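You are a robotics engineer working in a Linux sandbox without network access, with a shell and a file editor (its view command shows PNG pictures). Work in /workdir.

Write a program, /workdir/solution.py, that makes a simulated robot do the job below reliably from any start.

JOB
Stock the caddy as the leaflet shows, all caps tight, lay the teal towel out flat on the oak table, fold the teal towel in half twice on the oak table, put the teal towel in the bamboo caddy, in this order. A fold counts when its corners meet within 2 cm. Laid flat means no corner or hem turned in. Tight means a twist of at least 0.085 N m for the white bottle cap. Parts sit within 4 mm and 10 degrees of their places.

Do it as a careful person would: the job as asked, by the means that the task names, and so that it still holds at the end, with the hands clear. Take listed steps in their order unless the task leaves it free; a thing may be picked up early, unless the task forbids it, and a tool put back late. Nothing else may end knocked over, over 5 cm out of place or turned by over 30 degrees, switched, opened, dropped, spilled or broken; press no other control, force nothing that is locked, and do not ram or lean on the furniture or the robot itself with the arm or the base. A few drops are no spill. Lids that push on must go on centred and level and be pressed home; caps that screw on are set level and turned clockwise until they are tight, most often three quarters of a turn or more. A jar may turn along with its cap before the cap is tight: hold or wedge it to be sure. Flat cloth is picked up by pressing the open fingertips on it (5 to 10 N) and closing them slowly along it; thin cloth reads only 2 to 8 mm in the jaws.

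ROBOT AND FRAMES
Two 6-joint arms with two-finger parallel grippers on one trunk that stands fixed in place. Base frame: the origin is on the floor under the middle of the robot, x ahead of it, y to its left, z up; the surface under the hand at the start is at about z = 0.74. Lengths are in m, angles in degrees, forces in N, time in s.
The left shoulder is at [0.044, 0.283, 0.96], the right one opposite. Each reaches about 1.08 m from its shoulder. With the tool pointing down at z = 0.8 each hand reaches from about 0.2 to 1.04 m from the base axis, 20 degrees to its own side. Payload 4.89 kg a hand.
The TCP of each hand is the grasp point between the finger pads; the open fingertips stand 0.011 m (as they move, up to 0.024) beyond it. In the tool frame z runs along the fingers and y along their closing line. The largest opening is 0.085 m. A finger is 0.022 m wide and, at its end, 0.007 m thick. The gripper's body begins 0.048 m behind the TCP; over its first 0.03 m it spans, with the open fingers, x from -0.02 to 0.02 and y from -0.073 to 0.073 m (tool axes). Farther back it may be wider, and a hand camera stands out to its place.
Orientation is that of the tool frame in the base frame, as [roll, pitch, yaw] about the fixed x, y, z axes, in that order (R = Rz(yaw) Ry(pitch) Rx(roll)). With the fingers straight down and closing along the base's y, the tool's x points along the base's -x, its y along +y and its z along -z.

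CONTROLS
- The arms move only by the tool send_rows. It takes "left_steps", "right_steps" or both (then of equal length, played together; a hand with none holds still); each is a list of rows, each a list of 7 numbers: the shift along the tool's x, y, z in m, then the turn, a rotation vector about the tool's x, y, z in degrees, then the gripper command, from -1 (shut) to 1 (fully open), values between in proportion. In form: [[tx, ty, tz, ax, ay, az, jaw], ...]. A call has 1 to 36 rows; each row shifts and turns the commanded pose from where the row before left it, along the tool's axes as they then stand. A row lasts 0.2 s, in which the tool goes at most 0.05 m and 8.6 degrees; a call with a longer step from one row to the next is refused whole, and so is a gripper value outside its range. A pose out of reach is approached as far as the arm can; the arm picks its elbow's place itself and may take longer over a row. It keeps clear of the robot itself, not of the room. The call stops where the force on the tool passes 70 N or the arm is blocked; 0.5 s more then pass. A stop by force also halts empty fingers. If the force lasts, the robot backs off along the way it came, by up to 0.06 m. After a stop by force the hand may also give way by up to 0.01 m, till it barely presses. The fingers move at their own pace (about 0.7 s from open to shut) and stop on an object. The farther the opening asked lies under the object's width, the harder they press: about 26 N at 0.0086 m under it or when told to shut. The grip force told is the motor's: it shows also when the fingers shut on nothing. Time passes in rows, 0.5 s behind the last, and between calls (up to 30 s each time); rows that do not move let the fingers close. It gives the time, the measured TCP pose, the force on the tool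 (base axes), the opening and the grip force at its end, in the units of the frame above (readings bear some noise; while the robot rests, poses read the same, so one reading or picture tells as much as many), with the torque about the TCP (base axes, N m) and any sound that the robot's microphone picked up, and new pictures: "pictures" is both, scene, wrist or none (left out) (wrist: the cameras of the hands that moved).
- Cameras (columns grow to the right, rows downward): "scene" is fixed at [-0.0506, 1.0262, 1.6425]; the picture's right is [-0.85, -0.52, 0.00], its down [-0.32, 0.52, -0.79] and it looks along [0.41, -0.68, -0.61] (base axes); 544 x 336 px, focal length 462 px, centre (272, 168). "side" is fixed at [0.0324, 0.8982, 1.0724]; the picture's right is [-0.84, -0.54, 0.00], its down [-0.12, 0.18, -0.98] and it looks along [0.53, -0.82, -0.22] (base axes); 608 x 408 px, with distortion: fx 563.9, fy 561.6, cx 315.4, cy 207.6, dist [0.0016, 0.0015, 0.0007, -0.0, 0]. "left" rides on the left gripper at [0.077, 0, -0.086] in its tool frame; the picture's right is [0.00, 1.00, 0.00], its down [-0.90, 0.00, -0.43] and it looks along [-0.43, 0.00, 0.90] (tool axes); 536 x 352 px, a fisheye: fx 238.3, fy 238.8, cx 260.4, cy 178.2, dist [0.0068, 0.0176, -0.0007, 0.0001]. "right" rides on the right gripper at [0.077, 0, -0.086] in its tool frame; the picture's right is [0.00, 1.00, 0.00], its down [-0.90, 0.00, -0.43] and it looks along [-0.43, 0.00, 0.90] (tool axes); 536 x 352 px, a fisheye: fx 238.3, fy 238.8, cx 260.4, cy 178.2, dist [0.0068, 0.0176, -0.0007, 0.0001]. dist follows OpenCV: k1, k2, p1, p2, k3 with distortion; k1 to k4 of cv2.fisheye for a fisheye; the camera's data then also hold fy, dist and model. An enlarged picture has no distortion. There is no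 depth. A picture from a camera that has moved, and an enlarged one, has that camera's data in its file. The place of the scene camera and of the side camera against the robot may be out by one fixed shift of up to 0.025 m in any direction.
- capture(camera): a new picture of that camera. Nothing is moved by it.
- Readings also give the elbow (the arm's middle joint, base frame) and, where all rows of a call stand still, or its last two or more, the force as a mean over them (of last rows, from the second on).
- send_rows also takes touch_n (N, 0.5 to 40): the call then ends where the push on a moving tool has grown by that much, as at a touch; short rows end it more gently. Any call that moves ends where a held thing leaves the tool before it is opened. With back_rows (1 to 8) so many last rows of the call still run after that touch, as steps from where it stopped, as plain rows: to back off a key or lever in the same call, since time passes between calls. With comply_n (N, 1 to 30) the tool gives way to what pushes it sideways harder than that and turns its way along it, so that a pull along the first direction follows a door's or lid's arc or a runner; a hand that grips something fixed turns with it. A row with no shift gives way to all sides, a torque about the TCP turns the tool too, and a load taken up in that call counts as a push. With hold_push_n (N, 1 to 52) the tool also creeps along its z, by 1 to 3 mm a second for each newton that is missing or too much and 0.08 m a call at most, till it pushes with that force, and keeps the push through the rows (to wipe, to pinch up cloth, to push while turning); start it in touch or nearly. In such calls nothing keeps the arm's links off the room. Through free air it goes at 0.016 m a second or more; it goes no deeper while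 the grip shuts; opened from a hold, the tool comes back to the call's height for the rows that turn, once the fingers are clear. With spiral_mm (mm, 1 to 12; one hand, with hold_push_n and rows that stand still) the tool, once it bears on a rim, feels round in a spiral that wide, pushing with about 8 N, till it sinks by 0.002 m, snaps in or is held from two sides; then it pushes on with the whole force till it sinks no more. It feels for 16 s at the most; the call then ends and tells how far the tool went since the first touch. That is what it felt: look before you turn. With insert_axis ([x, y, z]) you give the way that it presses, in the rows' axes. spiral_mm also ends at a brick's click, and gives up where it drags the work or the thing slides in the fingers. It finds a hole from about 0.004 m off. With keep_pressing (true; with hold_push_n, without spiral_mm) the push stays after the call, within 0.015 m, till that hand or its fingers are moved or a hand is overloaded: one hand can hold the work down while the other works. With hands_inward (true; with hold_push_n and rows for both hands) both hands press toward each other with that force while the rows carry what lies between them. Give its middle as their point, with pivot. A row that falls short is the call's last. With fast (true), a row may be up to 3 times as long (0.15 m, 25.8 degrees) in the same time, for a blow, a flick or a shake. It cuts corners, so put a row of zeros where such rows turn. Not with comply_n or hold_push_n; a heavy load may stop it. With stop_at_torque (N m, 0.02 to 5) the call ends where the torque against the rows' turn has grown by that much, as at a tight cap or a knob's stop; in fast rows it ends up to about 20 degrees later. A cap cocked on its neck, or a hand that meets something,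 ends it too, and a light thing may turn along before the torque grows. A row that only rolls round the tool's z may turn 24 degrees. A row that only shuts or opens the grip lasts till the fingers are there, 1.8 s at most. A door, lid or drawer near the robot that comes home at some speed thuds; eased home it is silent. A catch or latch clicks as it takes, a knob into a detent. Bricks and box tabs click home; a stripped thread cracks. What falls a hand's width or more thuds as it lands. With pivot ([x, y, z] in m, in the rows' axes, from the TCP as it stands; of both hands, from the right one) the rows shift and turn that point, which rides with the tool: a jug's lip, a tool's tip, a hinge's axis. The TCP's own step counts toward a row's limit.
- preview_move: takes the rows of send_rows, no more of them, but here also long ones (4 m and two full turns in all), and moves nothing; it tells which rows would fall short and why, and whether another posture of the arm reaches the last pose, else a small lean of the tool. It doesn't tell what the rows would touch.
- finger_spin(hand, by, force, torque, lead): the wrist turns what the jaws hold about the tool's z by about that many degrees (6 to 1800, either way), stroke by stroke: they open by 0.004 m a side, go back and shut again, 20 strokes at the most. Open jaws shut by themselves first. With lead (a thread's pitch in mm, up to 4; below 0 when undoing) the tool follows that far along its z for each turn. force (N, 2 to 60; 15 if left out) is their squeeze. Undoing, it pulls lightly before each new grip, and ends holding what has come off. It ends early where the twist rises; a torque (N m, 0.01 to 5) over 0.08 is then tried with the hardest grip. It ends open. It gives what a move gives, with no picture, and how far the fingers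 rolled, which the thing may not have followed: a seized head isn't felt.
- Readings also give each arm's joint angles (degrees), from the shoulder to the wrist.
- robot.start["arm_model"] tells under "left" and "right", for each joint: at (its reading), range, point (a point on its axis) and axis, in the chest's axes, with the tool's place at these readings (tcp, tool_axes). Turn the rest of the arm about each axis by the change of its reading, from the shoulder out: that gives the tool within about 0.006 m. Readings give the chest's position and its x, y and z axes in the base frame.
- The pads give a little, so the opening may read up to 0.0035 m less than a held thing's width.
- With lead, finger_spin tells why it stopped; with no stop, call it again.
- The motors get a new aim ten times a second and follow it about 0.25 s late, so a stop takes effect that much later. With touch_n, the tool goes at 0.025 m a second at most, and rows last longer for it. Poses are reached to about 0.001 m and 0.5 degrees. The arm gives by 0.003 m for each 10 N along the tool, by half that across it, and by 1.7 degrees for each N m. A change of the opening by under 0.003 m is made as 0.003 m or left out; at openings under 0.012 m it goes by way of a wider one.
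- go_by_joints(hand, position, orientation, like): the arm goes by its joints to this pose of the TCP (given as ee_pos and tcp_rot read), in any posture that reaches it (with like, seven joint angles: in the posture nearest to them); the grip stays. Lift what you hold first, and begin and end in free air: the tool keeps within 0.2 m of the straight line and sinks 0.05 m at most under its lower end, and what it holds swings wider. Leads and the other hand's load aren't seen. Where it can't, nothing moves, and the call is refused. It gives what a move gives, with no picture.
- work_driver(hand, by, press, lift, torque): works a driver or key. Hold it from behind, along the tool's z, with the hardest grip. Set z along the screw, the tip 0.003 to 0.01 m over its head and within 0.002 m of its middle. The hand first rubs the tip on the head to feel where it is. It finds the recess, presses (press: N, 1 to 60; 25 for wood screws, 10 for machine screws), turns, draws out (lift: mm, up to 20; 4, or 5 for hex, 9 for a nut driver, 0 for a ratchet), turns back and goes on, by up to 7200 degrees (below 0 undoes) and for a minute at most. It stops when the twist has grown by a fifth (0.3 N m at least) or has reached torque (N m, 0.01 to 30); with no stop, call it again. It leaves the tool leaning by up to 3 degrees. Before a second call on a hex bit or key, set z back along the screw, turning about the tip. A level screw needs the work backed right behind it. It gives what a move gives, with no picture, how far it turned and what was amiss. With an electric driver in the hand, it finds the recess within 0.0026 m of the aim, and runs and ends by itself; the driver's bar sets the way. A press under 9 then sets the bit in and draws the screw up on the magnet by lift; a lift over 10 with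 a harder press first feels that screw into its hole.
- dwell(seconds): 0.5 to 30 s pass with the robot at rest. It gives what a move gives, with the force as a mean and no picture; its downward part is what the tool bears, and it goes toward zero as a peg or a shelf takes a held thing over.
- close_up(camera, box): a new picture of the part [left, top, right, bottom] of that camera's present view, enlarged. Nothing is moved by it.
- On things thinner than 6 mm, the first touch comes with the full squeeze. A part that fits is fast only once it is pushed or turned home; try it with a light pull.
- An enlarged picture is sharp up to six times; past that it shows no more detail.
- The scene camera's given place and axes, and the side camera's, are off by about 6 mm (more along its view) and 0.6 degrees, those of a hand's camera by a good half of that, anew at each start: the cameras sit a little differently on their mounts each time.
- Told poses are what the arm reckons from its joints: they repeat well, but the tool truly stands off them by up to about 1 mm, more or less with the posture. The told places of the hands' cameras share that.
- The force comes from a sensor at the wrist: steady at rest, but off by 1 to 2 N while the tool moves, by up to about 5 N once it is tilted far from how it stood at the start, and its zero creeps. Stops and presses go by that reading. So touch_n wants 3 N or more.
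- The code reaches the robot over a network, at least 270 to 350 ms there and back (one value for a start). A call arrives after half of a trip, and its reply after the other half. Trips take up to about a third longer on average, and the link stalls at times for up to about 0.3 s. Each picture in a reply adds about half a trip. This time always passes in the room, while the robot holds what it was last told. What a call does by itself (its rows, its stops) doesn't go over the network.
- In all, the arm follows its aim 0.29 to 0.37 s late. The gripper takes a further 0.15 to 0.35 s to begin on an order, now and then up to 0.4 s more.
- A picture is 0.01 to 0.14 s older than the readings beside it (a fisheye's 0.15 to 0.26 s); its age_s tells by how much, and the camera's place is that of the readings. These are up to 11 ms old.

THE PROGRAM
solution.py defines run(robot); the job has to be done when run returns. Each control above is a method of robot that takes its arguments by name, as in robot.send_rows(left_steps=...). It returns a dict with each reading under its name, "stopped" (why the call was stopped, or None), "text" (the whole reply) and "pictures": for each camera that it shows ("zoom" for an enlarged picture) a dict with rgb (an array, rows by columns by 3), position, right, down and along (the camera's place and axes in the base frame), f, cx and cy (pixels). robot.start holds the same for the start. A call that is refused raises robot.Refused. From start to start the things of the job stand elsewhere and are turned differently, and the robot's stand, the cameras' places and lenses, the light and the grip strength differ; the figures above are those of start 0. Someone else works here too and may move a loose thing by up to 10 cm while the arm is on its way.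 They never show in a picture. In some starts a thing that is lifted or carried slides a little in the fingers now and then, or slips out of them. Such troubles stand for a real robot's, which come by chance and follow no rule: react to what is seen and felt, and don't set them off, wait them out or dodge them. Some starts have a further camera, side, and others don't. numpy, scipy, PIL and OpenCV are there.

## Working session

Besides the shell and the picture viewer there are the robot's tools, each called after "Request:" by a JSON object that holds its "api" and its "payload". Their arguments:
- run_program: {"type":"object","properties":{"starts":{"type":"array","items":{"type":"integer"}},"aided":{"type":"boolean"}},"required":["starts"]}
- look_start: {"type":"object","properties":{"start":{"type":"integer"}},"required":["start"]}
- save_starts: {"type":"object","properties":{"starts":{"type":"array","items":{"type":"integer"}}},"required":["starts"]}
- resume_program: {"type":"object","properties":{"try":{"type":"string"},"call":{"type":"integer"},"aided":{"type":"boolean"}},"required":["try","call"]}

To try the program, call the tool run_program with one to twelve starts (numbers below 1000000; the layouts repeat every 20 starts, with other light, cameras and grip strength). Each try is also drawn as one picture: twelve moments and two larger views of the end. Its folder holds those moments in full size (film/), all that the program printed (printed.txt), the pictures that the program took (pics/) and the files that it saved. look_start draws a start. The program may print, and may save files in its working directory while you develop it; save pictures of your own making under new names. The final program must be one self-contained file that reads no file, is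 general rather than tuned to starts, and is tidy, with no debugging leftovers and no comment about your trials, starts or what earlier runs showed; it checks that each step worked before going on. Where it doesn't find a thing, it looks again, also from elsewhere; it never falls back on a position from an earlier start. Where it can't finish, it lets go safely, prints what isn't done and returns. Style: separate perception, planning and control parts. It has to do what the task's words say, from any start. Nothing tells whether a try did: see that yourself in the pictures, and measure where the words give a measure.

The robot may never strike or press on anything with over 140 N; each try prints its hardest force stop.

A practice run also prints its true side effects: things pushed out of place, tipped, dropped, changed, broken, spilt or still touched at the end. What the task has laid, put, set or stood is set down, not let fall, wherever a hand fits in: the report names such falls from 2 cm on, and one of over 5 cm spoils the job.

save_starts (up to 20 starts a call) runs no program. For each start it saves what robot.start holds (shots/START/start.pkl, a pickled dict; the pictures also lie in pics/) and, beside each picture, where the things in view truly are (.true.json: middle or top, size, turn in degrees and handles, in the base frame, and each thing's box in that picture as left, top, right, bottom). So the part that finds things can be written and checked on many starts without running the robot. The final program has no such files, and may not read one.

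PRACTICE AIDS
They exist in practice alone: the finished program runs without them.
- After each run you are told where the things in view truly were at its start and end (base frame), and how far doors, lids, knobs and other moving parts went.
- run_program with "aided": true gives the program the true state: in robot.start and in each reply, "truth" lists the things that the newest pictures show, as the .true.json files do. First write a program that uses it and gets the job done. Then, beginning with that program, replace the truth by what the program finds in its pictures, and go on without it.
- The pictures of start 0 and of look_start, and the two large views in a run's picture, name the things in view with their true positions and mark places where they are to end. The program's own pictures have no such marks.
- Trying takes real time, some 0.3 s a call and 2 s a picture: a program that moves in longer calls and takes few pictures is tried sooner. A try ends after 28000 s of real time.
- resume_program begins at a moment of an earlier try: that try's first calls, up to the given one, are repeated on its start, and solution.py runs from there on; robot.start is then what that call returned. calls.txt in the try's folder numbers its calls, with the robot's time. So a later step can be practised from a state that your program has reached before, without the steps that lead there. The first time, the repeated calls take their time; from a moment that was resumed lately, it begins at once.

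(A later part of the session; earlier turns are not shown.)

```bash
cd /workdir; cat src/i_stock.py
```

```text
# ======================================================================================
# The job: looking round
# ======================================================================================

PARKED = {"left": (vec(0.45, 0.42, 1.08), downward()), "right": (vec(0.45, -0.45, 1.08), downward())}
SURVEY_Z = TABLE_Z + 0.34
SURVEY_STOPS = [((0.62, 0.10), (0.62, -0.45)), ((0.62, 0.42), (0.62, -0.22)),
                ((0.38, 0.42), (0.40, -0.22)), ((0.38, 0.10), (0.40, -0.45))]
FURTHER_STOPS = [((0.50, 0.58), (0.50, -0.30)), ((0.72, 0.28), (0.45, -0.45)),
                 ((0.50, 0.25), (0.50, -0.55)), ((0.50, -0.10), (0.50, -0.55))]
SEARCH_GRID = Grid((0.16, -0.40), (0.95, 0.72), 0.002)


def persist(step, tries, recover=lambda: None):
    """Runs the step until it works, recovering after each setback."""
    for attempt in range(tries):
        try:
            if attempt:
                recover()
            return step()
        except Setback as setback:
            print("setback:", setback)
            if attempt == tries - 1:
                raise


def tour(rig, stops, hands=("left",)):
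    """Views from over the table."""
    views = []
    for stop in stops:
        goals = {hand: (vec(xy, SURVEY_Z), downward()) for hand, xy in zip(("left", "right"), stop)}
        rig.travel(goals, opening=0.085)
        views += [rig.look(hand) for hand in hands]
    return views


def calibrate(rig, hand, views, caddy, over, yaws):
    """Fits the camera's mount and the caddy to these views and to close ones from several sides."""
    for yaw in yaws:
        rig.travel({hand: (over, downward(yaw))}, opening=0.085, settle=1)
        views = views + [rig.look(hand)]
    return fit_caddy(views, caddy, calibrate=True, windows=(0.008, 0.006, 0.004, 0.003, 0.002))


def find_caddy(rig, views, standing=()):
    for stops in (None, FURTHER_STOPS):
        views = views + tour(rig, stops) if stops else views
        rough = search_caddy(views, Grid((0.15, -0.35), (0.95, 0.70), 0.003))
        caddy, share = fit_caddy(views, rough, standing, windows=(0.012, 0.008, 0.005))
        if share > 0.3:
            return caddy
    raise Setback("the caddy was not found")


def refit_caddy(scene, view, held=()):
    """Measures where the caddy stands now; gives how far that is from where it was thought to be."""
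    standing = scene.others() + list(held)
    caddy, share = fit_caddy([view], scene.caddy, standing, windows=(0.005, 0.003, 0.002))
    if share < 0.45:
        rough = search_caddy([view], Grid.around(scene.caddy.middle, 0.3, 0.003))
        caddy, share = max((caddy, share), fit_caddy([view], rough, standing), key=lambda fit: fit[1])
    shift = dist(caddy.pocket(BRUSH), scene.caddy.pocket(BRUSH)) + dist(caddy.middle, scene.caddy.middle)
    if share < (0.45 if shift > 0.004 else 0.22):
        raise Setback("the caddy is not in view")
    if shift > 0.004:
        for part in filter(scene.in_caddy, scene.feet):
            local = scene.caddy.axes @ (scene.feet[part][:2] - scene.caddy.middle)
            scene.feet[part] = vec(caddy.place(local), scene.feet[part][2])
    scene.caddy = caddy
    return shift


def best_place(scene, views, part, grid, good):
    """The foot of the best match for the part on the table, if it is good or stands well out from the next."""
    allowed = scene.caddy.gap(grid.xy) > part.radius - 0.004
    for other, foot in scene.others(part):
        allowed &= dist(grid.xy, foot[:2]) > other.radius + part.radius - 0.004
    (mark, foot), (next_mark, _), *_ = search_part(views, part, grid, allowed, scene.others(part)) + [(0, None)] * 2
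    return foot if mark > np.clip(next_mark + 0.2, good - 0.12, good) else None


def find_part(rig, scene, part, views):
    """Finds the part in these views, or else from other places."""
    for stops, good in ((None, 0.68), (FURTHER_STOPS, 0.62)):
        views = views + tour(rig, stops) if stops else views
        foot = best_place(scene, views, part, SEARCH_GRID, good)
        if foot is not None:
            scene.feet[part] = foot
            return
    raise Setback(f"the {part.name} was not found")


def places_of_fallen(rig, scene, part, lost_at):
    """Guesses at the middle of a part that has fallen, however it may lie, the likeliest first."""
    views, grid = tour(rig, SURVEY_STOPS), Grid((0.16, -0.30), (0.90, 0.68), 0.003)
    half, allowed = vec(0, 0, part.height / 2), scene.table.grid.read(scene.table.thing_gap, grid.xy) > 0
    foot = best_place(scene, views, part, SEARCH_GRID, 0.68)
    guesses = [foot + half] if foot is not None and dist(foot[:2], lost_at[:2]) < 0.25 else []
    if part is LID:
        allowed &= dist(grid.xy, lost_at[:2]) < 0.17
        guesses += [ring_centre(views, part, grid, allowed), disc_centre(views, part, grid, allowed, scene.others())]
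    else:
        for other, foot in scene.others():
            allowed &= dist(grid.xy, foot[:2]) > other.radius
        guesses.append(colour_centre(views, scene.first_views, part, grid, allowed))
    yield from (guess for guess in guesses + [scene.home(part) + half] if guess is not None)
    find_part(rig, scene, part, views)
    yield scene.feet.pop(part) + half


def find_towel(rig, views=()):
    for stops in (None, SURVEY_STOPS, FURTHER_STOPS):
        views = tour(rig, stops, ("left", "right")) if stops else views
        place = rough_towel_place(views) if views else None
        if place is not None:
            return place
    raise Setback("the towel was not found")


def survey(rig):
    """Calibrates the hands' cameras on the caddy, and finds the parts, the towel and the free table."""
    views = tour(rig, SURVEY_STOPS, ("left", "right"))
    left, right = views[::2], views[1::2]
    caddy = find_caddy(rig, left)
    rig.travel({"left": PARKED["left"]})
    over_tray = caddy.place(TRAY[0]) + 0.06 * unit(SHOULDERS["right"] - caddy.middle)
    _, right_share = calibrate(rig, "right", right, caddy, vec(over_tray, TRAVEL_Z + 0.03), (0, 90))
    rig.travel({"right": PARKED["right"]})
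    caddy, share = calibrate(rig, "left", left, caddy, vec(caddy.place((0.09, 0)), TRAVEL_Z + 0.01), (-90, 0, 90))
    if min(share, right_share) < 0.45:
        raise Setback("the caddy's edges did not fit")
    scene = Scene(caddy, towel=find_towel(rig, right), first_views=left)
    for part in (BOTTLE, JAR, BRUSH) + CLOSURES:
        find_part(rig, scene, part, left)
    scene.table = TableMap(views, scene.others())
    return scene


# ======================================================================================
# The job: stocking the caddy, with the left hand
# ======================================================================================

class Stocker:
    hand = "left"

    def __init__(self, rig, scene):
        self.rig, self.scene = rig, scene
        self.hold = self.hold_width = self.last_seen = None

    def go(self, *poses, **options):
        self.rig.move({self.hand: list(poses)}, **options)

    def feel(self, position, force, **options):
        """Moves gently; tells whether the hand got there without a touch."""
        return self.rig.try_move({self.hand: [(position, None)]}, touch_n=force, **options)

    @property
    def held_foot(self):
        return self.rig.position(self.hand) + self.rig.axes(self.hand) @ self.hold.foot

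    # ---- keeping track of things that may have been moved

    def refit_caddy(self, view):
        return refit_caddy(self.scene, view, [(self.hold.part, self.held_foot)] if self.hold else [])

    def refit_part(self, view, part, least):
        """Measures where the part stands now; gives how far that is from where it was thought to be."""
        before, standing = self.scene.feet[part], self.scene.others(part)
        foot = fit_part([view], part, before, 0.005, standing)
        mark = likeness(view, part, foot, standing) or 0
        if mark < 0.5:
            elsewhere = best_place(self.scene, [view], part, Grid.around(before, 0.14, 0.002), 0.6)
            if elsewhere is not None:
                foot = elsewhere
            elif mark < least:
                del self.scene.feet[part]
                find_part(self.rig, self.scene, part, tour(self.rig, SURVEY_STOPS))
                return np.inf
        self.scene.feet[part] = foot
        return dist(foot, before)

    # ---- taking, carrying and setting down

    def choose_grasp(self, part):
        foot = self.scene.feet[part]
        for pitch in (0, 15, 25, 35):
            for yaw in grasp_options(self.scene, part, foot, pitch)[:3]:
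                position, axes = grasp_pose(part, foot, yaw, pitch)
                if self.rig.reaches({self.hand: [self.rig.raised(self.hand, TRAVEL_Z),
                                                 (at_height(position, TRAVEL_Z + 0.02), axes),
                                                 (position - vec(0, 0, 0.004), None)]}):
                    return yaw, pitch
        raise Setback(f"there is no way to take the {part.name}")

    def approach(self, part):
        """Brings the open fingers right over the part, wherever it stands by then."""
        for _ in range(5):
            yaw, pitch = self.choose_grasp(part)
            position, axes = grasp_pose(part, self.scene.feet[part], yaw, pitch)
            self.rig.travel({self.hand: (at_height(position, TRAVEL_Z + 0.01), axes)}, opening=approach_opening(part))
            if self.refit_part(self.rig.look(self.hand), part, 0.36) > 0.006:
                continue
            position, _ = grasp_pose(part, self.scene.feet[part], yaw, pitch)
            low = self.scene.feet[part][2] + part.height + 0.036
            self.go((at_height(position, low), axes), step=0.025, settle=1)
            if self.refit_part(self.rig.look(self.hand), part, 0.26) < 0.006:
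                return yaw, pitch
        raise Setback(f"the {part.name} did not stay in its place")

    def close_on(self, part):
        self.rig.grip([self.hand], 0.0)
        self.hold_width = self.rig.width(self.hand)
        if not -0.008 < self.hold_width - part.grip_width < 0.005:
            raise Setback(f"the fingers did not close on the {part.name}")

    def grasp(self, part):
        rig = self.rig
        yaw, pitch = self.approach(part)
        foot = self.scene.feet[part]
        if not self.feel(grasp_pose(part, foot, yaw, pitch)[0], 5):
            raise Setback(f"the fingers met something on the way to the {part.name}")
        self.close_on(part)
        self.hold = Hold(part, (foot - rig.position(self.hand)) @ rig.axes(self.hand) * (1, 0, 1), pitch)
        del self.scene.feet[part]

    def take(self, part):
        """Takes the part with the hand upright; one that stands too near for that is first moved outward."""
        self.grasp(part)
        if self.hold.pitch:
            self.set_aside()
            self.grasp(part)

    def carry_over(self, pose):
        here = self.rig.position(self.hand), self.rig.axes(self.hand)
        self.go(*carrying_path(self.scene, self.hold, here, pose), step=0.025, settle=1)

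    def carry(self, goal, yaw):
        """Brings the held part upright over the goal, and looks at its seat in the jaws."""
        self.carry_over(self.hold.pose_for(goal, yaw))
        return self.check_hold()

    def check_hold(self):
        view = self.rig.look(self.hand)
        if self.rig.width(self.hand) < self.hold_width - 0.006:
            raise Setback(f"the {self.hold.part.name} left the fingers")
        self.hold.foot += slide_in_jaws(view, self.hold.part, self.held_foot) * -view.tool_rot[2]
        return view

    def let_go(self, rise=True):
        """Opens the fingers a little and draws them straight up."""
        part, foot = self.hold.part, self.held_foot
        self.rig.grip([self.hand], part.grip_width + 0.014)
        self.hold = None
        self.scene.feet[part] = foot
        if rise:
            self.go(self.rig.raised(self.hand, max(TRAVEL_Z, foot[2] + part.height + 0.05)), step=0.03)

    def set_aside(self):
        part = self.hold.part
        spot = spare_place(self.scene, part, self.held_foot)
        yaw = placing_yaw(self.scene, self.hold, spot)
        self.carry(spot, yaw)
        self.feel(self.hold.pose_for(spot, yaw)[0], 5)
        self.let_go()
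        self.scene.feet[part][2] = TABLE_Z

    # ---- after a mishap

    def open_hand(self):
        """Lowers what the fingers may hold till it touches, opens them and raises the hand."""
        rig, self.hold = self.rig, None
        if rig.aims[self.hand] == 0:
            if rig.width(self.hand) > 0.015:
                self.feel(at_height(rig.position(self.hand), TABLE_Z), 4)
            rig.grip([self.hand], min(rig.width(self.hand) + 0.016, 0.085))
        self.go(rig.raised(self.hand, TRAVEL_Z + 0.02), step=0.03)

    def recover(self):
        """Frees the hand, setting aside what it holds."""
        if self.hold:
            self.last_seen = self.held_foot
            if self.rig.width(self.hand) > self.hold_width - 0.006 and PITCHES[0] < self.hold.pitch < PITCHES[1]:
                self.set_aside()
        self.open_hand()

    def first_reachable(self, poses):
        for index, (position, axes) in enumerate(poses):
            way = [self.rig.raised(self.hand, TRAVEL_Z), (at_height(position, TRAVEL_Z), axes), (position, None)]
            if self.rig.reaches({self.hand: way}):
                return index
        raise Setback("a fallen part is out of reach, or hemmed in")

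    def measure_lie(self, part, guesses):
        """How the part lies, seen from several sides, at the first of these places that shows it."""
        for middle in guesses:
            views = []
            for pose in circling_poses(self.scene, middle):
                if self.rig.reaches({self.hand: [self.rig.raised(self.hand, TRAVEL_Z), pose]}):
                    self.rig.travel({self.hand: pose}, opening=0.085, settle=1)
                    views.append(self.rig.look(self.hand))
            lie, mark = fit_lie(views, part, middle, self.scene.caddy) if len(views) > 1 else (None, 0)
            if mark > 0.48 and not self.scene.is_taken(lie.middle):
                self.last_seen = lie.middle
                return lie
        raise Setback(f"the fallen {part.name} cannot be made out")

    def turn_up(self, part, lie):
        """Takes the fallen part and sets it down on the free table, as upright as one grip allows; gives its middle."""
        grasps = righting_grasps(self.scene, part, lie)
        (position, axes), hold, tilt = grasps[self.first_reachable([grasp[0] for grasp in grasps])]
        self.rig.travel({self.hand: (at_height(position, TRAVEL_Z), axes)}, opening=part.grip_width + 0.016)
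        self.feel(position, 4)
        self.close_on(part)
        self.hold = hold
        spot = spare_place(self.scene, part, lie.middle, room=0.05 if abs(hold.pitch) < 20 else 0.13)
        poses = setting_down_poses(self.scene, hold, tilt, spot)
        self.carry_over(poses[self.first_reachable(poses)])
        self.open_hand()
        return spot + vec(0, 0, part.radius if abs(tilt) == 90 else part.height / 2)

    def retrieve(self, part):
        """Finds a part that has fallen, and sees to it that it stands upright on the table or in its own place."""
        guesses = places_of_fallen(self.rig, self.scene, part, self.last_seen)
        for _ in range(5):
            lie = self.measure_lie(part, guesses)
            foot = lie.middle - part.height / 2 * lie.axis
            for place in (at_height(foot, TABLE_Z), self.scene.home(part)):
                if lie.tilt < 6 and dist(foot, place) < 0.0055 and self.scene.caddy.headroom(place[None]) >= 0:
                    self.scene.feet[part] = place
                    return
            guesses = [self.turn_up(part, lie)]
        raise Setback(f"the {part.name} did not come to stand upright")

    # ---- the bodies

    def carry_to_pocket(self):
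        for _ in range(3):
            goal = vec(self.scene.caddy.pocket(self.hold.part), CADDY_FLOOR_Z)
            yaw = placing_yaw(self.scene, self.hold, goal)
            if self.refit_caddy(self.carry(goal, yaw)) < 0.006:
                return vec(self.scene.caddy.pocket(self.hold.part), CADDY_FLOOR_Z), yaw
        raise Setback("the caddy did not stay in its place")

    def stand(self, body):
        """Stands the body in its pocket."""
        if self.scene.in_caddy(body):
            return
        self.take(body)
        goal, yaw = self.carry_to_pocket()
        self.go(self.hold.pose_for(at_height(goal, self.held_foot[2]), yaw), step=0.02, settle=1)
        floor = self.hold.pose_for(goal, yaw)[0]
        if not self.feel(floor, 4) and self.held_foot[2] > CADDY_TOP_Z - 0.008:
            self.rig.press([self.hand], 8, spiral_mm=4)
            if self.held_foot[2] < CADDY_TOP_Z - 0.003:
                self.feel(at_height(self.rig.position(self.hand), floor[2]), 8)
        if self.held_foot[2] > CADDY_FLOOR_Z + 0.012:
            raise Setback(f"the {body.name} did not go into its pocket")
        self.let_go()
        self.scene.feet[body] = goal
        view = self.rig.look(self.hand)
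        foot = fit_part([view], body, goal, 0.004, self.scene.others(body))
        if (likeness(view, body, foot, self.scene.others(body)) or 0) < 0.3:
            del self.scene.feet[body]
            raise Setback(f"the {body.name} is not in its pocket")
        self.scene.feet[body] = foot

    # ---- the closures

    def carry_to_body(self):
        """Brings the held closure over its body, measured from where the closure does not hide it."""
        closure = self.hold.part
        body, seat = SEATS[closure]
        for _ in range(3):
            foot = self.scene.feet[body]
            yaw = placing_yaw(self.scene, self.hold, foot + vec(0, 0, seat), skip=(body,))
            view = self.carry(foot + vec(0.045 * heading(yaw), body.height + 0.01), yaw)
            if self.refit_caddy(view) < 0.006:
                standing = self.scene.others(body) + [(closure, self.held_foot)]
                foot = self.scene.feet[body] = fit_part([view], body, self.scene.feet[body], 0.003, standing)
                height = max(self.held_foot[2], foot[2] + body.height + 0.01)
                self.go(self.hold.pose_for(at_height(foot, height), yaw), step=0.02, settle=1)
                return foot + vec(0, 0, seat), yaw
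        raise Setback("the caddy did not stay in its place")

    def press_top(self, closure, force):
        """Presses on the closure with the shut fingertips; gives how far its top stands over where it belongs."""
        body, seat = SEATS[closure]
        home = self.scene.feet[body] + vec(0, 0, seat + closure.height + tip_length(0))
        self.rig.grip([self.hand], 0.0)
        self.go((home + vec(0, 0, 0.022), downward(yaw_of(self.rig.axes(self.hand)))), step=0.025)
        self.feel(home - vec(0, 0, 0.006), 4)
        self.rig.press([self.hand], force)
        proud = self.rig.position(self.hand)[2] - home[2]
        self.go(self.rig.raised(self.hand, TRAVEL_Z + 0.01), step=0.03)
        return proud

    def set_on(self, closure):
        self.take(closure)
        seat, yaw = self.carry_to_body()
        self.feel(self.hold.pose_for(seat, yaw)[0], 4)
        self.rig.press([self.hand], 8)
        if self.held_foot[2] > seat[2] + 0.005:
            self.rig.press([self.hand], 8, spiral_mm=3)
        if self.held_foot[2] > seat[2] + 0.005:
            raise Setback(f"the {closure.name} did not go onto its body")
        self.rig.press([self.hand], 15)
        self.let_go()
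        self.scene.feet[closure] = seat

    def push_on(self, closure):
        """Sets the closure on its body and presses it home."""
        if not self.scene.in_caddy(closure):
            self.set_on(closure)
        proud = self.press_top(closure, 28)
        if proud > 0.003:
            proud = self.press_top(closure, 40)
        if abs(proud) > 0.003:
            del self.scene.feet[closure]
            raise Setback(f"the {closure.name} is not home")

    # ---- the screw cap

    def regrip_cap(self, yaw, z):
        """Opens the fingers round the cap, turns them back and closes them over the pocket's middle."""
        position = at_height(self.scene.caddy.pocket(BOTTLE), z)
        self.rig.grip([self.hand], CAP.grip_width + 0.014)
        self.go((position + vec(0, 0, 0.007), downward(yaw)), step=0.01, spin=8.5)
        self.go((position, None), settle=1)
        self.rig.grip([self.hand], 0.0)
        if abs(self.rig.width(self.hand) - CAP.grip_width) > 0.004:
            raise Setback("the fingers did not close on the cap")

    def start_cap(self):
        """Sets the cap level on the neck and turns it into the thread."""
        self.take(CAP)
        seat, yaw = self.carry_to_body()
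        self.feel(self.hold.pose_for(seat + vec(0, 0, 0.006), yaw)[0], 4)
        self.rig.press([self.hand], 8)
        if self.held_foot[2] > seat[2] + 0.009:
            self.rig.press([self.hand], 8, spiral_mm=3)
        if self.held_foot[2] > seat[2] + 0.009:
            raise Setback("the cap did not go onto the neck")
        self.rig.roll(self.hand, yaw + 125, 8, hold_push_n=8, stop_at_torque=0.06)
        self.let_go(rise=False)
        self.scene.feet[CAP] = seat

    def twist_cap(self, grip_z, lean):
        """One hard twist; tells whether the cap withstood it, with the fingertips clear of the bottle's shoulder.

        The bottle is kept from turning along by a hard push, or else by leaning it till it jams in its pocket.
        """
        rig, caddy = self.rig, self.scene.caddy
        self.regrip_cap(wrap(caddy.yaw + 85, 180) + 25, grip_z)
        upright, push = rig.position(self.hand), 8 if lean else min(0.7 * rig.squeeze(self.hand), 24)
        if lean:
            self.go(*jamming_path(caddy, upright, rig.axes(self.hand), lean), step=0.004, spin=3, settle=2)
        start = rig.position(self.hand)
        rig.press([self.hand], push, rows=2)
        rig.roll(self.hand, 40, 2, hold_push_n=push, stop_at_torque=CAP_TWIST)
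        tight = "torque" in (rig.stopped or "") and rig.position(self.hand)[2] > start[2] - 0.006
        if lean:
            rig.try_move({self.hand: [(upright, downward(yaw_of(rig.axes(self.hand))))]}, step=0.004, spin=3)
            rig.press([self.hand], 5, rows=2)
        return tight

    def tighten_cap(self):
        """Runs the cap down stroke by stroke, then twists it tight."""
        grip_z = self.scene.feet[CAP][2] + CAP.grip_height + 0.002
        for stroke in range(4):
            self.regrip_cap(110, grip_z + 0.002 * (stroke == 0))
            self.rig.roll(self.hand, 230, 8, hold_push_n=8, stop_at_torque=0.06)
            if self.rig.stopped:
                break
        if not any(self.twist_cap(grip_z, lean) for lean in (0, 15, 15, 16, 17)):
            raise Setback("the cap did not get tight")

    def screw_on(self, cap):
        if self.scene.in_caddy(cap):
            self.rig.travel({self.hand: (self.scene.feet[cap] + vec(0, 0, 0.04), downward())}, opening=0.04)
        else:
            self.start_cap()
        self.tighten_cap()
        self.rig.grip([self.hand], cap.grip_width + 0.014)
        self.go(self.rig.raised(self.hand, TRAVEL_Z), step=0.03)
        if abs(self.press_top(cap, 5)) > 0.002:
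            raise Setback("the cap is not right down")

    # ---- all in turn

    def put(self, part, action):
        if part not in self.scene.feet:
            self.retrieve(part)
        self.last_seen = self.scene.feet[part]
        action(part)

    def stock(self):
        for part, action in zip(BODIES + CLOSURES, [self.stand] * 3 + [self.push_on] * 2 + [self.screw_on]):
            persist(lambda: self.put(part, action), 6, self.recover)
```

```bash
cd /workdir; cat dev/dbg.py | head -150; cat lg.sh st.sh
```

```text
import builtins, time as _time, pickle as _pickle
np.set_printoptions(precision=4, suppress=True, linewidth=200)
_LOG=[None]; _TRUTH={}; _VIEWS=[]; _T0=_time.time()
_N={'brush':'face brush','jar':'cotton pad jar','bottle':'micellar water bottle','cover':'brush cover','lid':'bamboo jar lid','cap':'white bottle cap'}
def log(*a):
    if _LOG[0] is None: _LOG[0]=open('log.txt','a')
    builtins.print(*a,file=_LOG[0],flush=True)
def print(*a): log('PRINT',*a); builtins.print(*a)
class _Robot:
    def __init__(s,r): s.r=r; s.start=r.start; s.Refused=r.Refused; s.n=0; s._truth(r.start)
    def _truth(s,rep):
        for t in rep.get('truth',[]) or []: _TRUTH[t['name']+('_top' if 'top' in t else '')]=t
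    def __getattr__(s,name):
        def call(**k):
            rep=getattr(s.r,name)(**k); s.n+=1; s._truth(rep)
            if name=='preview_move':
                if 'fall short' in rep['text']: log(s.n,'preview',rep['text'][:160].replace('\n',' '))
            elif name=='capture': log(s.n,'look',k['camera'])
            elif name!='close_up':
                hs=[h for h in('left','right') if h+'_steps' in k or k.get('hand')==h]
                o=' '.join(f'{a}={v}' for a,v in k.items() if 'steps' not in a and a!='pictures')
                log(s.n,'t%.0f'%rep['t'],*[f"{h[0]} {np.array(rep[h+'_ee_pos'])} y{wrap(rep[h+'_tcp_rot'][2]-180):.0f} F{rep[h+'_ft_force']} T{rep[h+'_wrist_torque'][2]} w{rep[h+'_grip_width']} g{rep[h+'_gripper_force']}" for h in hs],o,'STOP:'+rep['stopped'][:110] if rep['stopped'] else '',
                    *[l[:150] for l in rep['text'].split('\n') if l and not l.startswith(('left','right','t:','chest','stopped'))])
            return rep
        return call
def _wrap(owner,name,after=None,before=None):
    f=getattr(owner,name) if isinstance(owner,type) else globals()[name]
    def g(*a,**k):
        if before: before(*a,**k)
        r=f(*a,**k)
        if after: after(r,*a,**k)
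        return r
    setattr(owner,name,g) if isinstance(owner,type) else globals().__setitem__(name,g)
def _tp(part):
    t=_TRUTH.get(_N[part.name]); return (np.array(t['centre']),t['tilt']) if t else (np.zeros(3),0)
def _keep(r,rig,hand): _VIEWS.append((rig.robot.n,hand,r.picture,r.tool_pos,r.tool_rot,r.opening,r.mount.lever,r.mount.error.copy(),list(rig.state.get('truth',[]) or [])))
_wrap(Rig,'look',_keep)
def _hold(r,view,part,foot):
    c,tilt=_tp(part); log('   SLIDE',part.name,'%.1f'%(1000*r),'true off',((foot+vec(0,0,part.height/2)-c)*1000).round(1),tilt)
_wrap(None,'slide_in_jaws',_hold)
_wrap(Stocker,'twist_cap',lambda r,s,z,lean:(log('   TWIST',lean,r),_rel(r,s)),before=lambda s,*a:_rel(0,s))
def _refit(r,s,view,part,*a):
    f=s.scene.feet[part]; log('   PART',part.name,f,'moved %.4f'%r,'err',((f-_tp(part)[0])[:2]*1000).round(1),'like',likeness(view,part,f,s.scene.others(part)))
_wrap(Stocker,'refit_part',_refit)
def _cad(r,views,*a,**k):
    t=_TRUTH.get('bamboo caddy',dict(centre=[0,0,0],yaw=0)); log('   CADDY err',((r[0].middle-t['centre'][:2])*1000).round(1),'%.1f'%wrap(r[0].yaw-90-t['yaw']),'share %.2f'%r[1],(views[0].mount.error*1000).round(1) if k.get('calibrate') else '')
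_wrap(None,'fit_caddy',_cad)
def _sp(r,views,part,*a,**k): log('   SEARCH',part.name,len(views),[('%.2f'%m,f[:2].round(3).tolist()) for m,f in r[:2]])
_wrap(None,'search_part',_sp)
def _fp(r,views,part,foot,window,standing=()):
    if foot[2]>TABLE_Z+0.005: log('   INCADDY',part.name,r,'err',((r-_tp(part)[0])[:2]*1000).round(1),'like',likeness(views[0],part,r,standing))
_wrap(None,'fit_part',_fp)
def _rel(r,s):
    s.rig.look('left'); b,c=[_TRUTH.get(_N[k],dict(yaw=0,foot_top_z=0)) for k in('bottle','cap')]; log('   CAPREL',b['yaw'],wrap(c['yaw']-b['yaw']),c['foot_top_z'])
for _n in('stand','push_on','screw_on','recover','set_aside'): _wrap(Stocker,_n,before=lambda s,*a,_n=_n:log('==',_n,*[p.name for p in a]))
_wrap(Stocker,'press_top',lambda r,*a:log('   PROUD %.4f'%r))
_wrap(Stocker,'choose_grasp',lambda r,*a:log('   GRASP',r))
_wrap(None,'carrying_path',lambda r,sc,h,*a:log('   CARRY',[round(1000*((p+h.points@ax.T)[:,2].min()-TABLE_Z)) for p,ax in r]))
def _lie(r,views,part,middle,*a):
    c,t=_tp(part); log('   LIE',part.name,len(views),'guess',_mm(middle-c),'err',_mm(r[0].middle-c),'tilt %.0f/%d'%(r[0].tilt,t),'m %.2f'%r[1],c,'az %.0f'%bearing(r[0].axis))
_wrap(None,'fit_lie',_lie)
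_wrap(None,'righting_grasps',lambda r,*a:log('   RIGHTING',len(r),[(round(yaw_of(p[1])),round(pitch_of(p[1])),t) for p,h,t in r[:4]]))
_wrap(None,'setting_down_poses',lambda r,*a:log('   SETDOWN',a[-1],[(round(yaw_of(p[1])),round(pitch_of(p[1]))) for p in r[:4]]))
_wrap(Stocker,'retrieve',lambda r,s,p:log('   RETRIEVED',p.name,s.scene.feet[p],_tp(p)),before=lambda s,p:log('== retrieve',p.name))
def _tc():
    t=_TRUTH.get('teal towel'); return (np.array(t['own_corners']),t['lies_open']) if t else (np.zeros((4,3)),0)
_PIC=[]
def _outl(r,o,view,middle,half,z):
    c,lo=_tc(); g=Grid.around(middle,min(half,0.27),0.0015); im=np.ascontiguousarray(view.sample(at_height(g.xy,z))[::-1,::-1].clip(0,255).astype(np.uint8))
    h=min(half,0.27); px=lambda p:(int(round((middle[1]+h-p[1])/0.0015)),int(round((middle[0]+h-p[0])/0.0015)))
    for p in c: cv2.circle(im,px(p),2,(255,255,0),-1)
    for k in o.corners: cv2.putText(im,'%.1f'%k.doubt,px(k.point),0,0.4,(0,0,0),1)
    cv2.putText(im,'%.2f/%.2f'%(o.area/0.09,lo),(4,14),0,0.5,(255,255,255),1)
    _PIC.append((im,px)); cv2.imwrite('o%02d.png'%len(_PIC),im[...,::-1])
    log('   OUTLINE',len(_PIC),'area %.3f'%(o.area/0.09),'open',lo,'whole',o.whole,'flat',o.flat_corners() is not None,c.tolist())
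_wrap(Outline,'__init__',_outl)
def _pin(s,pinches,*a,**k):
    if not _PIC: return
    im,px=_PIC[-1]
    for h,p in pinches.items():
        d=p.opening/2*heading(p.yaw+90); cv2.line(im,px(p.point-d),px(p.point+d),(255,0,0) if h=='right' else (0,0,255),2)
    cv2.imwrite('o%02d.png'%len(_PIC),im[...,::-1])
_wrap(TowelHandler,'pinch',before=_pin)
for _n in('pull','spread','recover','fold_first','fold_second','stow','fetch','shake_out'):
    if hasattr(TowelHandler,_n): _wrap(TowelHandler,_n,before=lambda s,*a,_n=_n:log('==',_n,a[-1] if _n in('pull','spread') else ''))
def _spread(c): return max(dist(a[:2],b[:2]) for a in c for b in c)
_mm=lambda x:str((np.array(x)*1000).round().astype(int).tolist()).replace(' ','')
_H=[None]
_wrap(TowelHandler,'__init__',lambda r,s,*a:_H.__setitem__(0,s))
def _fits(r,f,o,b):
    s=_H[0]; c,_=_tc(); sides=dist(b,np.roll(b,-1,0)); tail=['box',_mm(sides),'f%.2f r%.3f'%(o.area/sides[::2].mean()/sides[1::2].mean(),o.roughness),'ok' if r else 'NO']
    if f is STRIP:
        L,R=c[_ID[:2]],c[_ID[2:]]; tag='FOLD1'; log('  ',tag,'L',_mm(L[1]-L[0]),'R',_mm(R[1]-R[0]),*tail)
    else:
        tag='FOLD2' if f is SQUARE else 'STOW'; c=c[np.array(_ID)[[0,1,3,2]]]; way=unit(b[0]+b[1]-b[2]-b[3])
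        log('  ',tag,'spread %.0f/%.0f'%(1000*_spread(c),1000*max(dist(a,b) for a in c for b in c)),_mm(np.c_[(c[1:,:2]-c[0,:2])@np.array([-left_of(way),way]).T,c[1:,2]-c[0,2]]),*tail,
            *(['mid',_mm((b.mean(0)-s.scene.caddy.place(TRAY[0]))@s.scene.caddy.axes.T)] if tag!='FOLD2' else []))
    _zoom(s,b,tag)
_wrap(Fold,'fits',_fits)
def _pl(r,s,hand,pinch,layers,*a): log('   LAYERS',layers,r,_W[0],a)
_W=[0]; _wrap(TowelHandler,'pinch',lambda r,s,p,*a,**k:_W.__setitem__(0,[(s.rig.width(h),s.rig.squeeze(h)) for h in p])); _wrap(TowelHandler,'pinch_layers',_pl)
def _hang(r,s,hands):
    if _HANG[0] and s.rig.position('left')[2]>TABLE_Z+0.15:
        _HANG[0]=0; s.rig.look('right'); c,_=_tc(); L,R=c[_ID[:2]],c[_ID[2:]]; log('   HANG',_mm(c[_ID,2]-TABLE_Z))
def _pinched(r,s,p,*a,**k):
    if _HANG[0] and len(p)==2:
        o=[]
        for h,ids in(('left',_ID[:2]),('right',_ID[2:])):
            v=s.rig.look(h); c,_=_tc(); o.append(_mm(c[ids,0]-s.rig.position(h)[0]))
        log('   PINCHED',*o,_W[0],'regrip',_RG[0]); _RG[0]=0
_RG=[0]; _wrap(Rig,'grip',lambda r,s,h,o,**k:_RG.__setitem__(0,_RG[0]+(o==0.02)*(_HANG[0])))
_HANG=[0];  _wrap(TowelHandler,'fold_first',before=lambda *a:_HANG.__setitem__(0,1))
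def _zoom(s,b,tag):
    v=_LAST[0]; p=v.project(at_height(b,TABLE_Z+0.015)); lo=np.maximum(p.min(0)-15,0); hi=np.minimum(p.max(0)+15,(535,351))
    try: z=s.rig.robot.close_up(camera=_CAM[0],box=[int(x) for x in(*lo,*hi)])['pictures']['zoom']
    except Exception as e: log('zoom',e); return
    cv2.imwrite('z%s_%d.png'%(tag,len(_PIC)),z['rgb'][...,::-1]); _VIEWS.append((s.rig.robot.n,'zoom'+tag,z,v.tool_pos,v.tool_rot,v.opening,v.mount.lever,v.mount.error.copy(),list(_TRUTH.values())))
_LAST=[None]; _ID=[0,1,2,3]
def _ids(s,seen):
    c,_=_tc(); log('   FLAT err',_mm([p-c[dist(c[:,:2],p).argmin(),:2] for p in seen]),'sides',_mm(dist(seen,np.roll(seen,-1,0)))); o=np.argsort(-c[:,1]).reshape(2,2); _ID[:]=[int(k) for h in o for k in h[np.argsort(-c[h,0])]]
_wrap(TowelHandler,'fold_first',before=_ids)
_CAM=['right']; _wrap(Rig,'look',lambda r,rig,h:(_LAST.__setitem__(0,r),_CAM.__setitem__(0,h)))
_wrap(None,'corner_near',lambda r,v,e,*a:log('   CORNER',r,'vs expected',((r-e)*1000).round(),'vs true',min((((r-c[:2])*1000).round().tolist() for c in _tc()[0]),key=np.linalg.norm)))
_wrap(None,'folding_place',lambda r,sc,s:log('   FOLDLEAN',r[0]-s,r[1]))
_wrap(None,'work_spot',lambda r,*a:log('   SPOT',r))
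_wrap(None,'spreading_options',lambda r,*a:log('   OPTS',[('%.2f'%c,w) for c,p,w in r[:4]]))
_CL=[1,None]
def _clear(rig,paths,*a,**k):
    if _H[0] is None: return
    sc=_H[0].scene
    for h,ps in paths.items():
        p0,ax=rig.position(h),rig.axes(h)
        for p,a_ in ps:
            p=p0 if p is None else p; ax=ax if a_ is None else a_
            for t in(0.5,1):
                pts=p0+t*(p-p0)+hand_points(rig.aims[h])@ax.T
                c=min(np.hypot(np.maximum(dist(pts[:,:2],f[:2])-q.radius,0),np.maximum(pts[:,2]-f[2]-q.height,0)).min() for q,f in sc.others())
                if c<_CL[0]: _CL[:]=[c,(rig.robot.n,h,p.round(3))]
            p0=p
_wrap(Rig,'try_move',before=_clear)
_run=run
def run(robot):
    try: _run(_Robot(robot))
    except Exception:
        import traceback; log(traceback.format_exc()); builtins.print(traceback.format_exc()[-300:])
    finally:
        _pickle.dump(_VIEWS,open('views.pkl','wb')); log('   CLEAR %.3f'%_CL[0],_CL[1]); log('real %.0f s'%(_time.time()-_T0))
        for k,t in _TRUTH.items():
            if k in _N.values(): log('END',k,t['centre'],t['tilt'],t['foot_top_z'])
#!/bin/bash
# lg.sh RUN_START [from to width]
f=$1; [ -f "$f" ] || f=$(ls -d runs/*_start$1* | tail -1)/log.txt
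sed -E 's/ +/ /g; s/STOP:stopped in row ([0-9]+) \((left|right) hand\): the force on the tool ch[^;]*/TOUCH/; s/np.float64//g; s/array//g; s/(\.[0-9]{4})[0-9]+/\1/g; s/hold_push_n/push/; s/touch_n/tch/' "$f" | sed -n "${2:-1},${3:-\$}p" | cut -c1-${4:-170}
#!/bin/bash
# st.sh RUN pattern width
for d in runs/$1_start*; do echo "${d#*_start}: $(grep -c '== spread\|== pull' $d/log.txt) moves"; grep -E "${2:-FOLD|STOW|PRINT|Error}" $d/log.txt | sed -E 's/ +/ /g' | cut -c1-${3:-200}; done
```

```bash
cd /workdir; for s in 120 121 123 124 126 130 131 132 134 136 137 139; do echo == $s; grep -E 'CADDY' runs/060_start$s/log.txt | head -4 | cut -c1-200; done
```

```text
== 120
   CADDY err [ 0.  -1.1] 0.2 share 0.45 
   CADDY err [-0.1  0.1] 0.0 share 0.84 [ 0.1 -0.3  1.2 -8.9  1.1  8.1]
   CADDY err [-0.2 -1.6] -0.2 share 0.74 [-1.   2.7 -4.4 -5.  -1.7 14.8]
   CADDY err [ 0.3 -1. ] -0.2 share 0.70 
== 121
   CADDY err [ 1.6 -2.2] -0.2 share 0.36 
   CADDY err [-4.4 -4.9] -0.2 share 0.53 [  3.4  -2.9  -3.5   8.5 -12.6  -1.2]
   CADDY err [0.5 0.4] -0.3 share 0.87 [ 4.1  0.8 -6.  -2.6 -1.4  6.6]
   CADDY err [0.9 1.1] -0.3 share 0.65 
== 123
   CADDY err [1.4 2.8] -0.1 share 0.80 
   CADDY err [0.1 0.7] -0.1 share 0.84 [  1.4   3.    0.9   0.7 -11.   -2. ]
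   CADDY err [-0.3 -0.1] -0.0 share 0.82 [-3.  -1.4  0.5  1.2 -0.  -0.7]
   CADDY err [0.3 0.6] -0.0 share 0.68 
== 124
   CADDY err [ 3.7 -1.3] 0.4 share 0.61 
   CADDY err [-0.1  0.1] 0.1 share 0.87 [ 5.3 -1.5  4.3  0.4 -4.2  1.5]
   CADDY err [-0.2  0.4] 0.3 share 0.85 [ 2.2 -2.2 -5.8 -0.7  1.3  4.3]
   CADDY err [-0.3  0. ] 0.5 share 0.79 
== 126
   CADDY err [ 2.3 -3.9] -0.0 share 0.37 
   CADDY err [0.2 0.3] -0.0 share 0.85 [ 0.4  0.   6.5 -3.   6.9  6.1]
   CADDY err [-0.2 -0.1] -0.0 share 0.87 [ 5.7 -2.8 -8.9 -9.2  0.4  1.2]
   CADDY err [-0.7 -0.2] 0.3 share 0.75 
== 130
   CADDY err [ 5.9 -1.9] -0.1 share 0.63 
   CADDY err [-0.4 -0.1] 0.0 share 0.81 [ 3.1 -3.1 11.4  5.5 -0.9  1.6]
   CADDY err [0.1 0.1] 0.1 share 0.86 [ 2.2 -2.1 -5.2  6.7  0.4 -1. ]
   CADDY err [0.5 0.4] 0.1 share 0.69 
== 131
   CADDY err [-0.6  2.6] 0.2 share 0.69 
   CADDY err [ 0.4 -0.5] -0.0 share 0.83 [ 0.2  0.2  5.5 -4.9 -2.6  4.2]
   CADDY err [ 0.2 -0.2] 0.1 share 0.79 [-4.1 -2.1  3.1 -4.6  1.1 -2.5]
   CADDY err [0.4 0.4] 0.2 share 0.70 
== 132
   CADDY err [-10.6   3.3] -0.1 share 0.49 
   CADDY err [-5.2 -5. ] -0.0 share 0.75 [-4.8 -3.6  0.5 -0.8 -2.1  1.9]
   CADDY err [-8.   7.2] -0.1 share 0.70 [ 5.  -2.9  4.1 -7.7 -2.5 -4.6]
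   CADDY err [-7.3  7.3] -0.1 share 0.63 
== 134
   CADDY err [-7.9 -0.6] -0.0 share 0.78 
   CADDY err [-0.9  0.2] -0.2 share 0.83 [-0.7 -0.6 -0.4  0.3 -6.9  1.6]
   CADDY err [-9.2  4.9] -0.1 share 0.71 [ 4.9 -2.7  1.6 -2.4 -1.2  1.8]
   CADDY err [-10.5   2.4] -0.1 share 0.72 
== 136
   CADDY err [1.1 3.9] 0.0 share 0.35 
   CADDY err [-0.4  0.6] 0.1 share 0.86 [ 1.  -1.8 -1.7  3.2 -2.2 -0.3]
   CADDY err [-0.4 -0.1] 0.1 share 0.82 [-0.5  0.2 -5.9  0.3 -3.8 -6.7]
   CADDY err [0.1 0.4] 0.2 share 0.70 
== 137
   CADDY err [ 2.1 -0.9] -0.4 share 0.67 
   CADDY err [1.  0.5] -0.5 share 0.84 [-1.   1.2 -2.4  2.3 -2.5  5.1]
   CADDY err [ 0.4 -0.2] -0.4 share 0.82 [ 0.7 -0.5 -4.5 -0.9  2.9  1.9]
   CADDY err [0.4 0. ] -0.4 share 0.70 
== 139
   CADDY err [-3.1 -0.9] -0.5 share 0.67 
   CADDY err [ 0.3 -0.1] -0.4 share 0.85 [-2.5  5.1  5.2  4.4  7.4  8.2]
   CADDY err [0.5 0.3] -0.2 share 0.85 [ 0.9  2.2 -1.7 -3.1  2.5 -3.3]
   CADDY err [0.6 0.3] -0.2 share 0.69 
```

```bash
cd /workdir; ./lg.sh runs/060_start132/log.txt 1 75 170; cat ev.py | head -60
```

```text
1 t3 l [0.6203 0.0995 1.0807] y0 F[-0.6, 0.0, 0.3] T-0.02 w0.0852 g0.1 r [ 0.6198 -0.4509 1.0799] y0 F[0.7, -0.2, -0.4] T0.0 w0.0852 g0.0 
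2 look left
3 look right
4 t7 l [0.6199 0.4213 1.0796] y0 F[-0.4, -0.2, 0.3] T-0.02 w0.0852 g0.1 r [ 0.6204 -0.2187 1.0794] y0 F[-0.1, -0.5, -0.2] T0.0 w0.0852 g0.0 
5 look left
6 look right
7 t11 l [0.3802 0.4199 1.0793] y0 F[0.5, 0.3, -0.3] T0.0 w0.0852 g0.1 r [ 0.3999 -0.2203 1.0799] y0 F[1.2, 0.2, -0.1] T0.0 w0.0852 g0.1 
8 look left
9 look right
10 t15 l [0.3796 0.0998 1.0805] y0 F[0.1, 0.0, 0.3] T-0.01 w0.0852 g0.0 r [ 0.3993 -0.4496 1.0796] y0 F[-0.4, 0.3, 0.1] T-0.01 w0.0852 g0.0 
11 look left
12 look right
 CADDY err [-10.6 3.3] -0.1 share 0.49 
13 t20 l [0.4508 0.42 1.0801] y0 F[-0.1, 0.2, 0.0] T-0.02 w0.0852 g0.1 
14 t25 r [0.3039 0.2236 0.9405] y0 F[-0.9, -0.2, 0.0] T0.0 w0.0852 g0.1 
15 look right
16 t29 r [0.3032 0.2238 0.9415] y90 F[-0.2, 0.6, -0.4] T0.0 w0.0852 g0.1 
17 look right
 CADDY err [-5.2 -5. ] -0.0 share 0.75 [-4.8 -3.6 0.5 -0.8 -2.1 1.9]
18 t35 r [ 0.448 -0.4502 1.08 ] y0 F[-0.7, 0.2, -0.1] T0.0 w0.0852 g0.2 
19 t39 l [0.4568 0.2787 0.9197] y-90 F[-0.8, -0.2, 0.3] T0.0 w0.0852 g0.0 
20 look left
21 t43 l [0.4579 0.2786 0.9199] y0 F[0.0, -0.5, 0.3] T-0.01 w0.0852 g0.2 
22 look left
23 t48 l [0.4572 0.278 0.9198] y90 F[-0.4, -0.1, 0.4] T0.0 w0.0852 g0.2 
24 look left
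 CADDY err [-8. 7.2] -0.1 share 0.70 [ 5. -2.9 4.1 -7.7 -2.5 -4.6]
 SEARCH bottle 4 [('0.87', [0.422, 0.525]), ('0.56', [0.421, 0.517])]
 SEARCH jar 4 [('0.77', [0.277, 0.502]), ('0.34', [0.601, 0.715])]
 SEARCH brush 4 [('0.81', [0.345, 0.493]), ('0.46', [0.75, 0.184])]
 SEARCH cover 4 [('0.86', [0.501, 0.459]), ('0.54', [0.415, 0.717])]
 SEARCH lid 4 [('0.77', [0.593, 0.283]), ('0.32', [0.337, 0.431])]
 SEARCH cap 4 [('0.84', [0.598, 0.475]), ('0.52', [0.172, -0.218])]
== stand brush
 GRASP ((0.0), 0)
26 t62 l [0.3441 0.4926 0.9192] y0 F[0.0, -0.3, 0.5] T-0.02 w0.0492 g0.0 
27 look left
 PART brush [0.345 0.4928 0.74 ] moved 0.0006 err [-8. 6.8] like 0.7487
28 t64 l [0.3447 0.4929 0.8702] y-0 F[-0.2, -0.1, 0.4] T-0.02 w0.0492 g0.1 
29 look left
 PART brush [0.3447 0.4927 0.74 ] moved 0.0003 err [-8.3 6.7] like 0.6511
30 t68 l [0.3452 0.4927 0.8003] y-0 F[-0.5, 0.3, 0.6] T-0.01 w0.0492 g0.2 tch=5 
31 t71 l [0.3451 0.4927 0.8001] y-0 F[-0.4, 0.2, 0.5] T0.0 w0.0248 g42.3 
 CARRY [15, 55, 55, 55, 55, 55, 55]
32 t76 l [0.4746 0.2116 0.8552] y-0 F[-0.5, 0.0, -0.1] T-0.01 w0.0248 g42.4 
33 look left
 SLIDE brush 12.0 true off [-8.8 0.7 -0.9] 2
 CADDY err [-7.3 7.3] -0.1 share 0.63 
34 t78 l [0.4757 0.2125 0.8552] y-0 F[-0.6, 0.4, -0.5] T-0.01 w0.0248 g42.5 
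35 t80 l [0.4754 0.2125 0.8317] y-0 F[0.1, 0.3, 1.0] T-0.01 w0.0248 g42.1 tch=4 TOUCH; the commanded pose now li
36 t82 l [0.4754 0.2125 0.8317] y-0 F[-0.3, 0.3, 0.2] T0.0 w0.0396 g0.1 
37 t83 l [0.4756 0.2124 0.9098] y-0 F[-0.1, -0.2, -0.2] T-0.02 w0.0392 g0.0 
38 look left
 INCADDY brush [0.4754 0.2121 0.75 ] err [-7.6 7.1] like 0.6006
== stand jar
39 preview left hand would fall short: row 4 (row 4: the arm would meet the robot's body; short by 0.052 m and 0.0 degrees; another posture of the arm reaches the last po
40 preview left hand would fall short: row 4 (row 4: the arm would meet the robot's body; short by 0.052 m and 0.0 degrees; another posture of the arm reaches the last po
41 preview left hand would fall short: row 4 (row 4: the arm would meet the robot's body; short by 0.052 m and 0.0 degrees; another posture of the arm reaches the last po
 GRASP ((22.5), 15)
43 t89 l [0.2799 0.5026 0.9195] y23 F[0.3, -0.1, 0.0] T-0.04 w0.0808 g0.1 
44 look left
 PART jar [0.2781 0.4982 0.74 ] moved 0.0041 err [-7.9 4.2] like 0.6298
45 t91 l [0.2808 0.4998 0.8429] y23 F[0.0, -0.2, 0.7] T-0.03 w0.0808 g0.0 
46 look left
 PART jar [0.2774 0.4977 0.74 ] moved 0.0008 err [-8.6 3.7] like 0.6583
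47 t95 l [0.2804 0.4988 0.7967] y23 F[0.3, -0.2, 0.5] T-0.03 w0.0808 g0.1 tch=5 
48 t97 l [0.2805 0.4987 0.7971] y23 F[0.2, 0.0, 0.0] T-0.02 w0.0552 g44.0 
== set_aside
 CARRY [15, 15, 125, 125, 125, 125, 125]
49 t102 l [0.5189 0.5597 0.9212] y-0 F[0.0, -0.1, -1.2] T-0.03 w0.0552 g43.3 
50 look left
 SLIDE jar 0.0 true off [-5.5 -0.3 0.4] 0
51 t108 l [0.518 0.5604 0.7973] y-0 F[0.1, 0.2, -1.2] T-0.01 w0.0552 g43.3 tch=5 
52 t110 l [0.518 0.5605 0.7973] y-0 F[-0.1, 0.3, 0.2] T-0.01 w0.0704 g0.0 
53 t111 l [0.5177 0.5598 0.9102] y-0 F[0.1, -0.2, -0.3] T-0.04 w0.0704 g0.1 
import time,sys,pickle
from dl import *
exec(open('src/a_head.py').read()+open('src/b_see.py').read()+open('src/c_parts.py').read()+open('src/d_table.py').read())
np.set_printoptions(precision=2,suppress=True,linewidth=170)
_data=data
def data(s):
    D=_data(s); nom=vec(0.077,0,-0.0863)
    Rc=np.array([[0,1,0],[-0.9026,0,-0.4305],[-0.4305,0,0.9026]]).T
    for h in('left','right'):
        ds=[d for d in D if d['hand']==h]
        for d in ds: d['R']=picture_axes(d['pic'])@Rc.T
        sh=np.mean([d['pic']['position']-d['R']@nom-d['pos'] for d in ds],0)
        for d in ds: d['pos']=d['pic']['position']-d['R']@nom-sh
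    return D
def mount(D,h):
    d=[d for d in D if d['hand']==h][0]; return Mount(d['pic'],d['pos'])
def views(D,hand,tags,mount):
    return [View(d['pic'],d['pos'],d['R'],d['w'],mount) for d in D if d['hand']==hand and d['tag'].split()[0] in tags]
NAMES={'brush':'face brush','jar':'cotton pad jar','bottle':'micellar water bottle','cover':'brush cover','lid':'bamboo jar lid','cap':'white bottle cap'}

def calibrated(s):
    D=data(s); M=pickle.load(open('mounts.pkl','rb')); m=mount(D,'left'); m.error=M[s][0]; return D,truths(D),m,Caddy(M[s][2],M[s][3])
def overlay(v,part,foot,size=420,pad=1.15):
    p,n=part_edges(part,foot,v.position); px=v.project(p); lo,hi=px.min(0),px.max(0); c=(lo+hi)/2; k=size/((hi-lo).max()*pad)
    im=cv2.warpAffine(v.picture['rgb'][...,::-1],np.array([[k,0,size/2-k*c[0]],[0,k,size/2-k*c[1]]]),(size,size),flags=cv2.INTER_CUBIC)
    for q,ok in zip(px,v.sees(p)): cv2.circle(im,tuple(np.rint((q-c)*k+size/2).astype(int)),1,(0,0,255) if ok else (255,255,0),-1)
    return im
```

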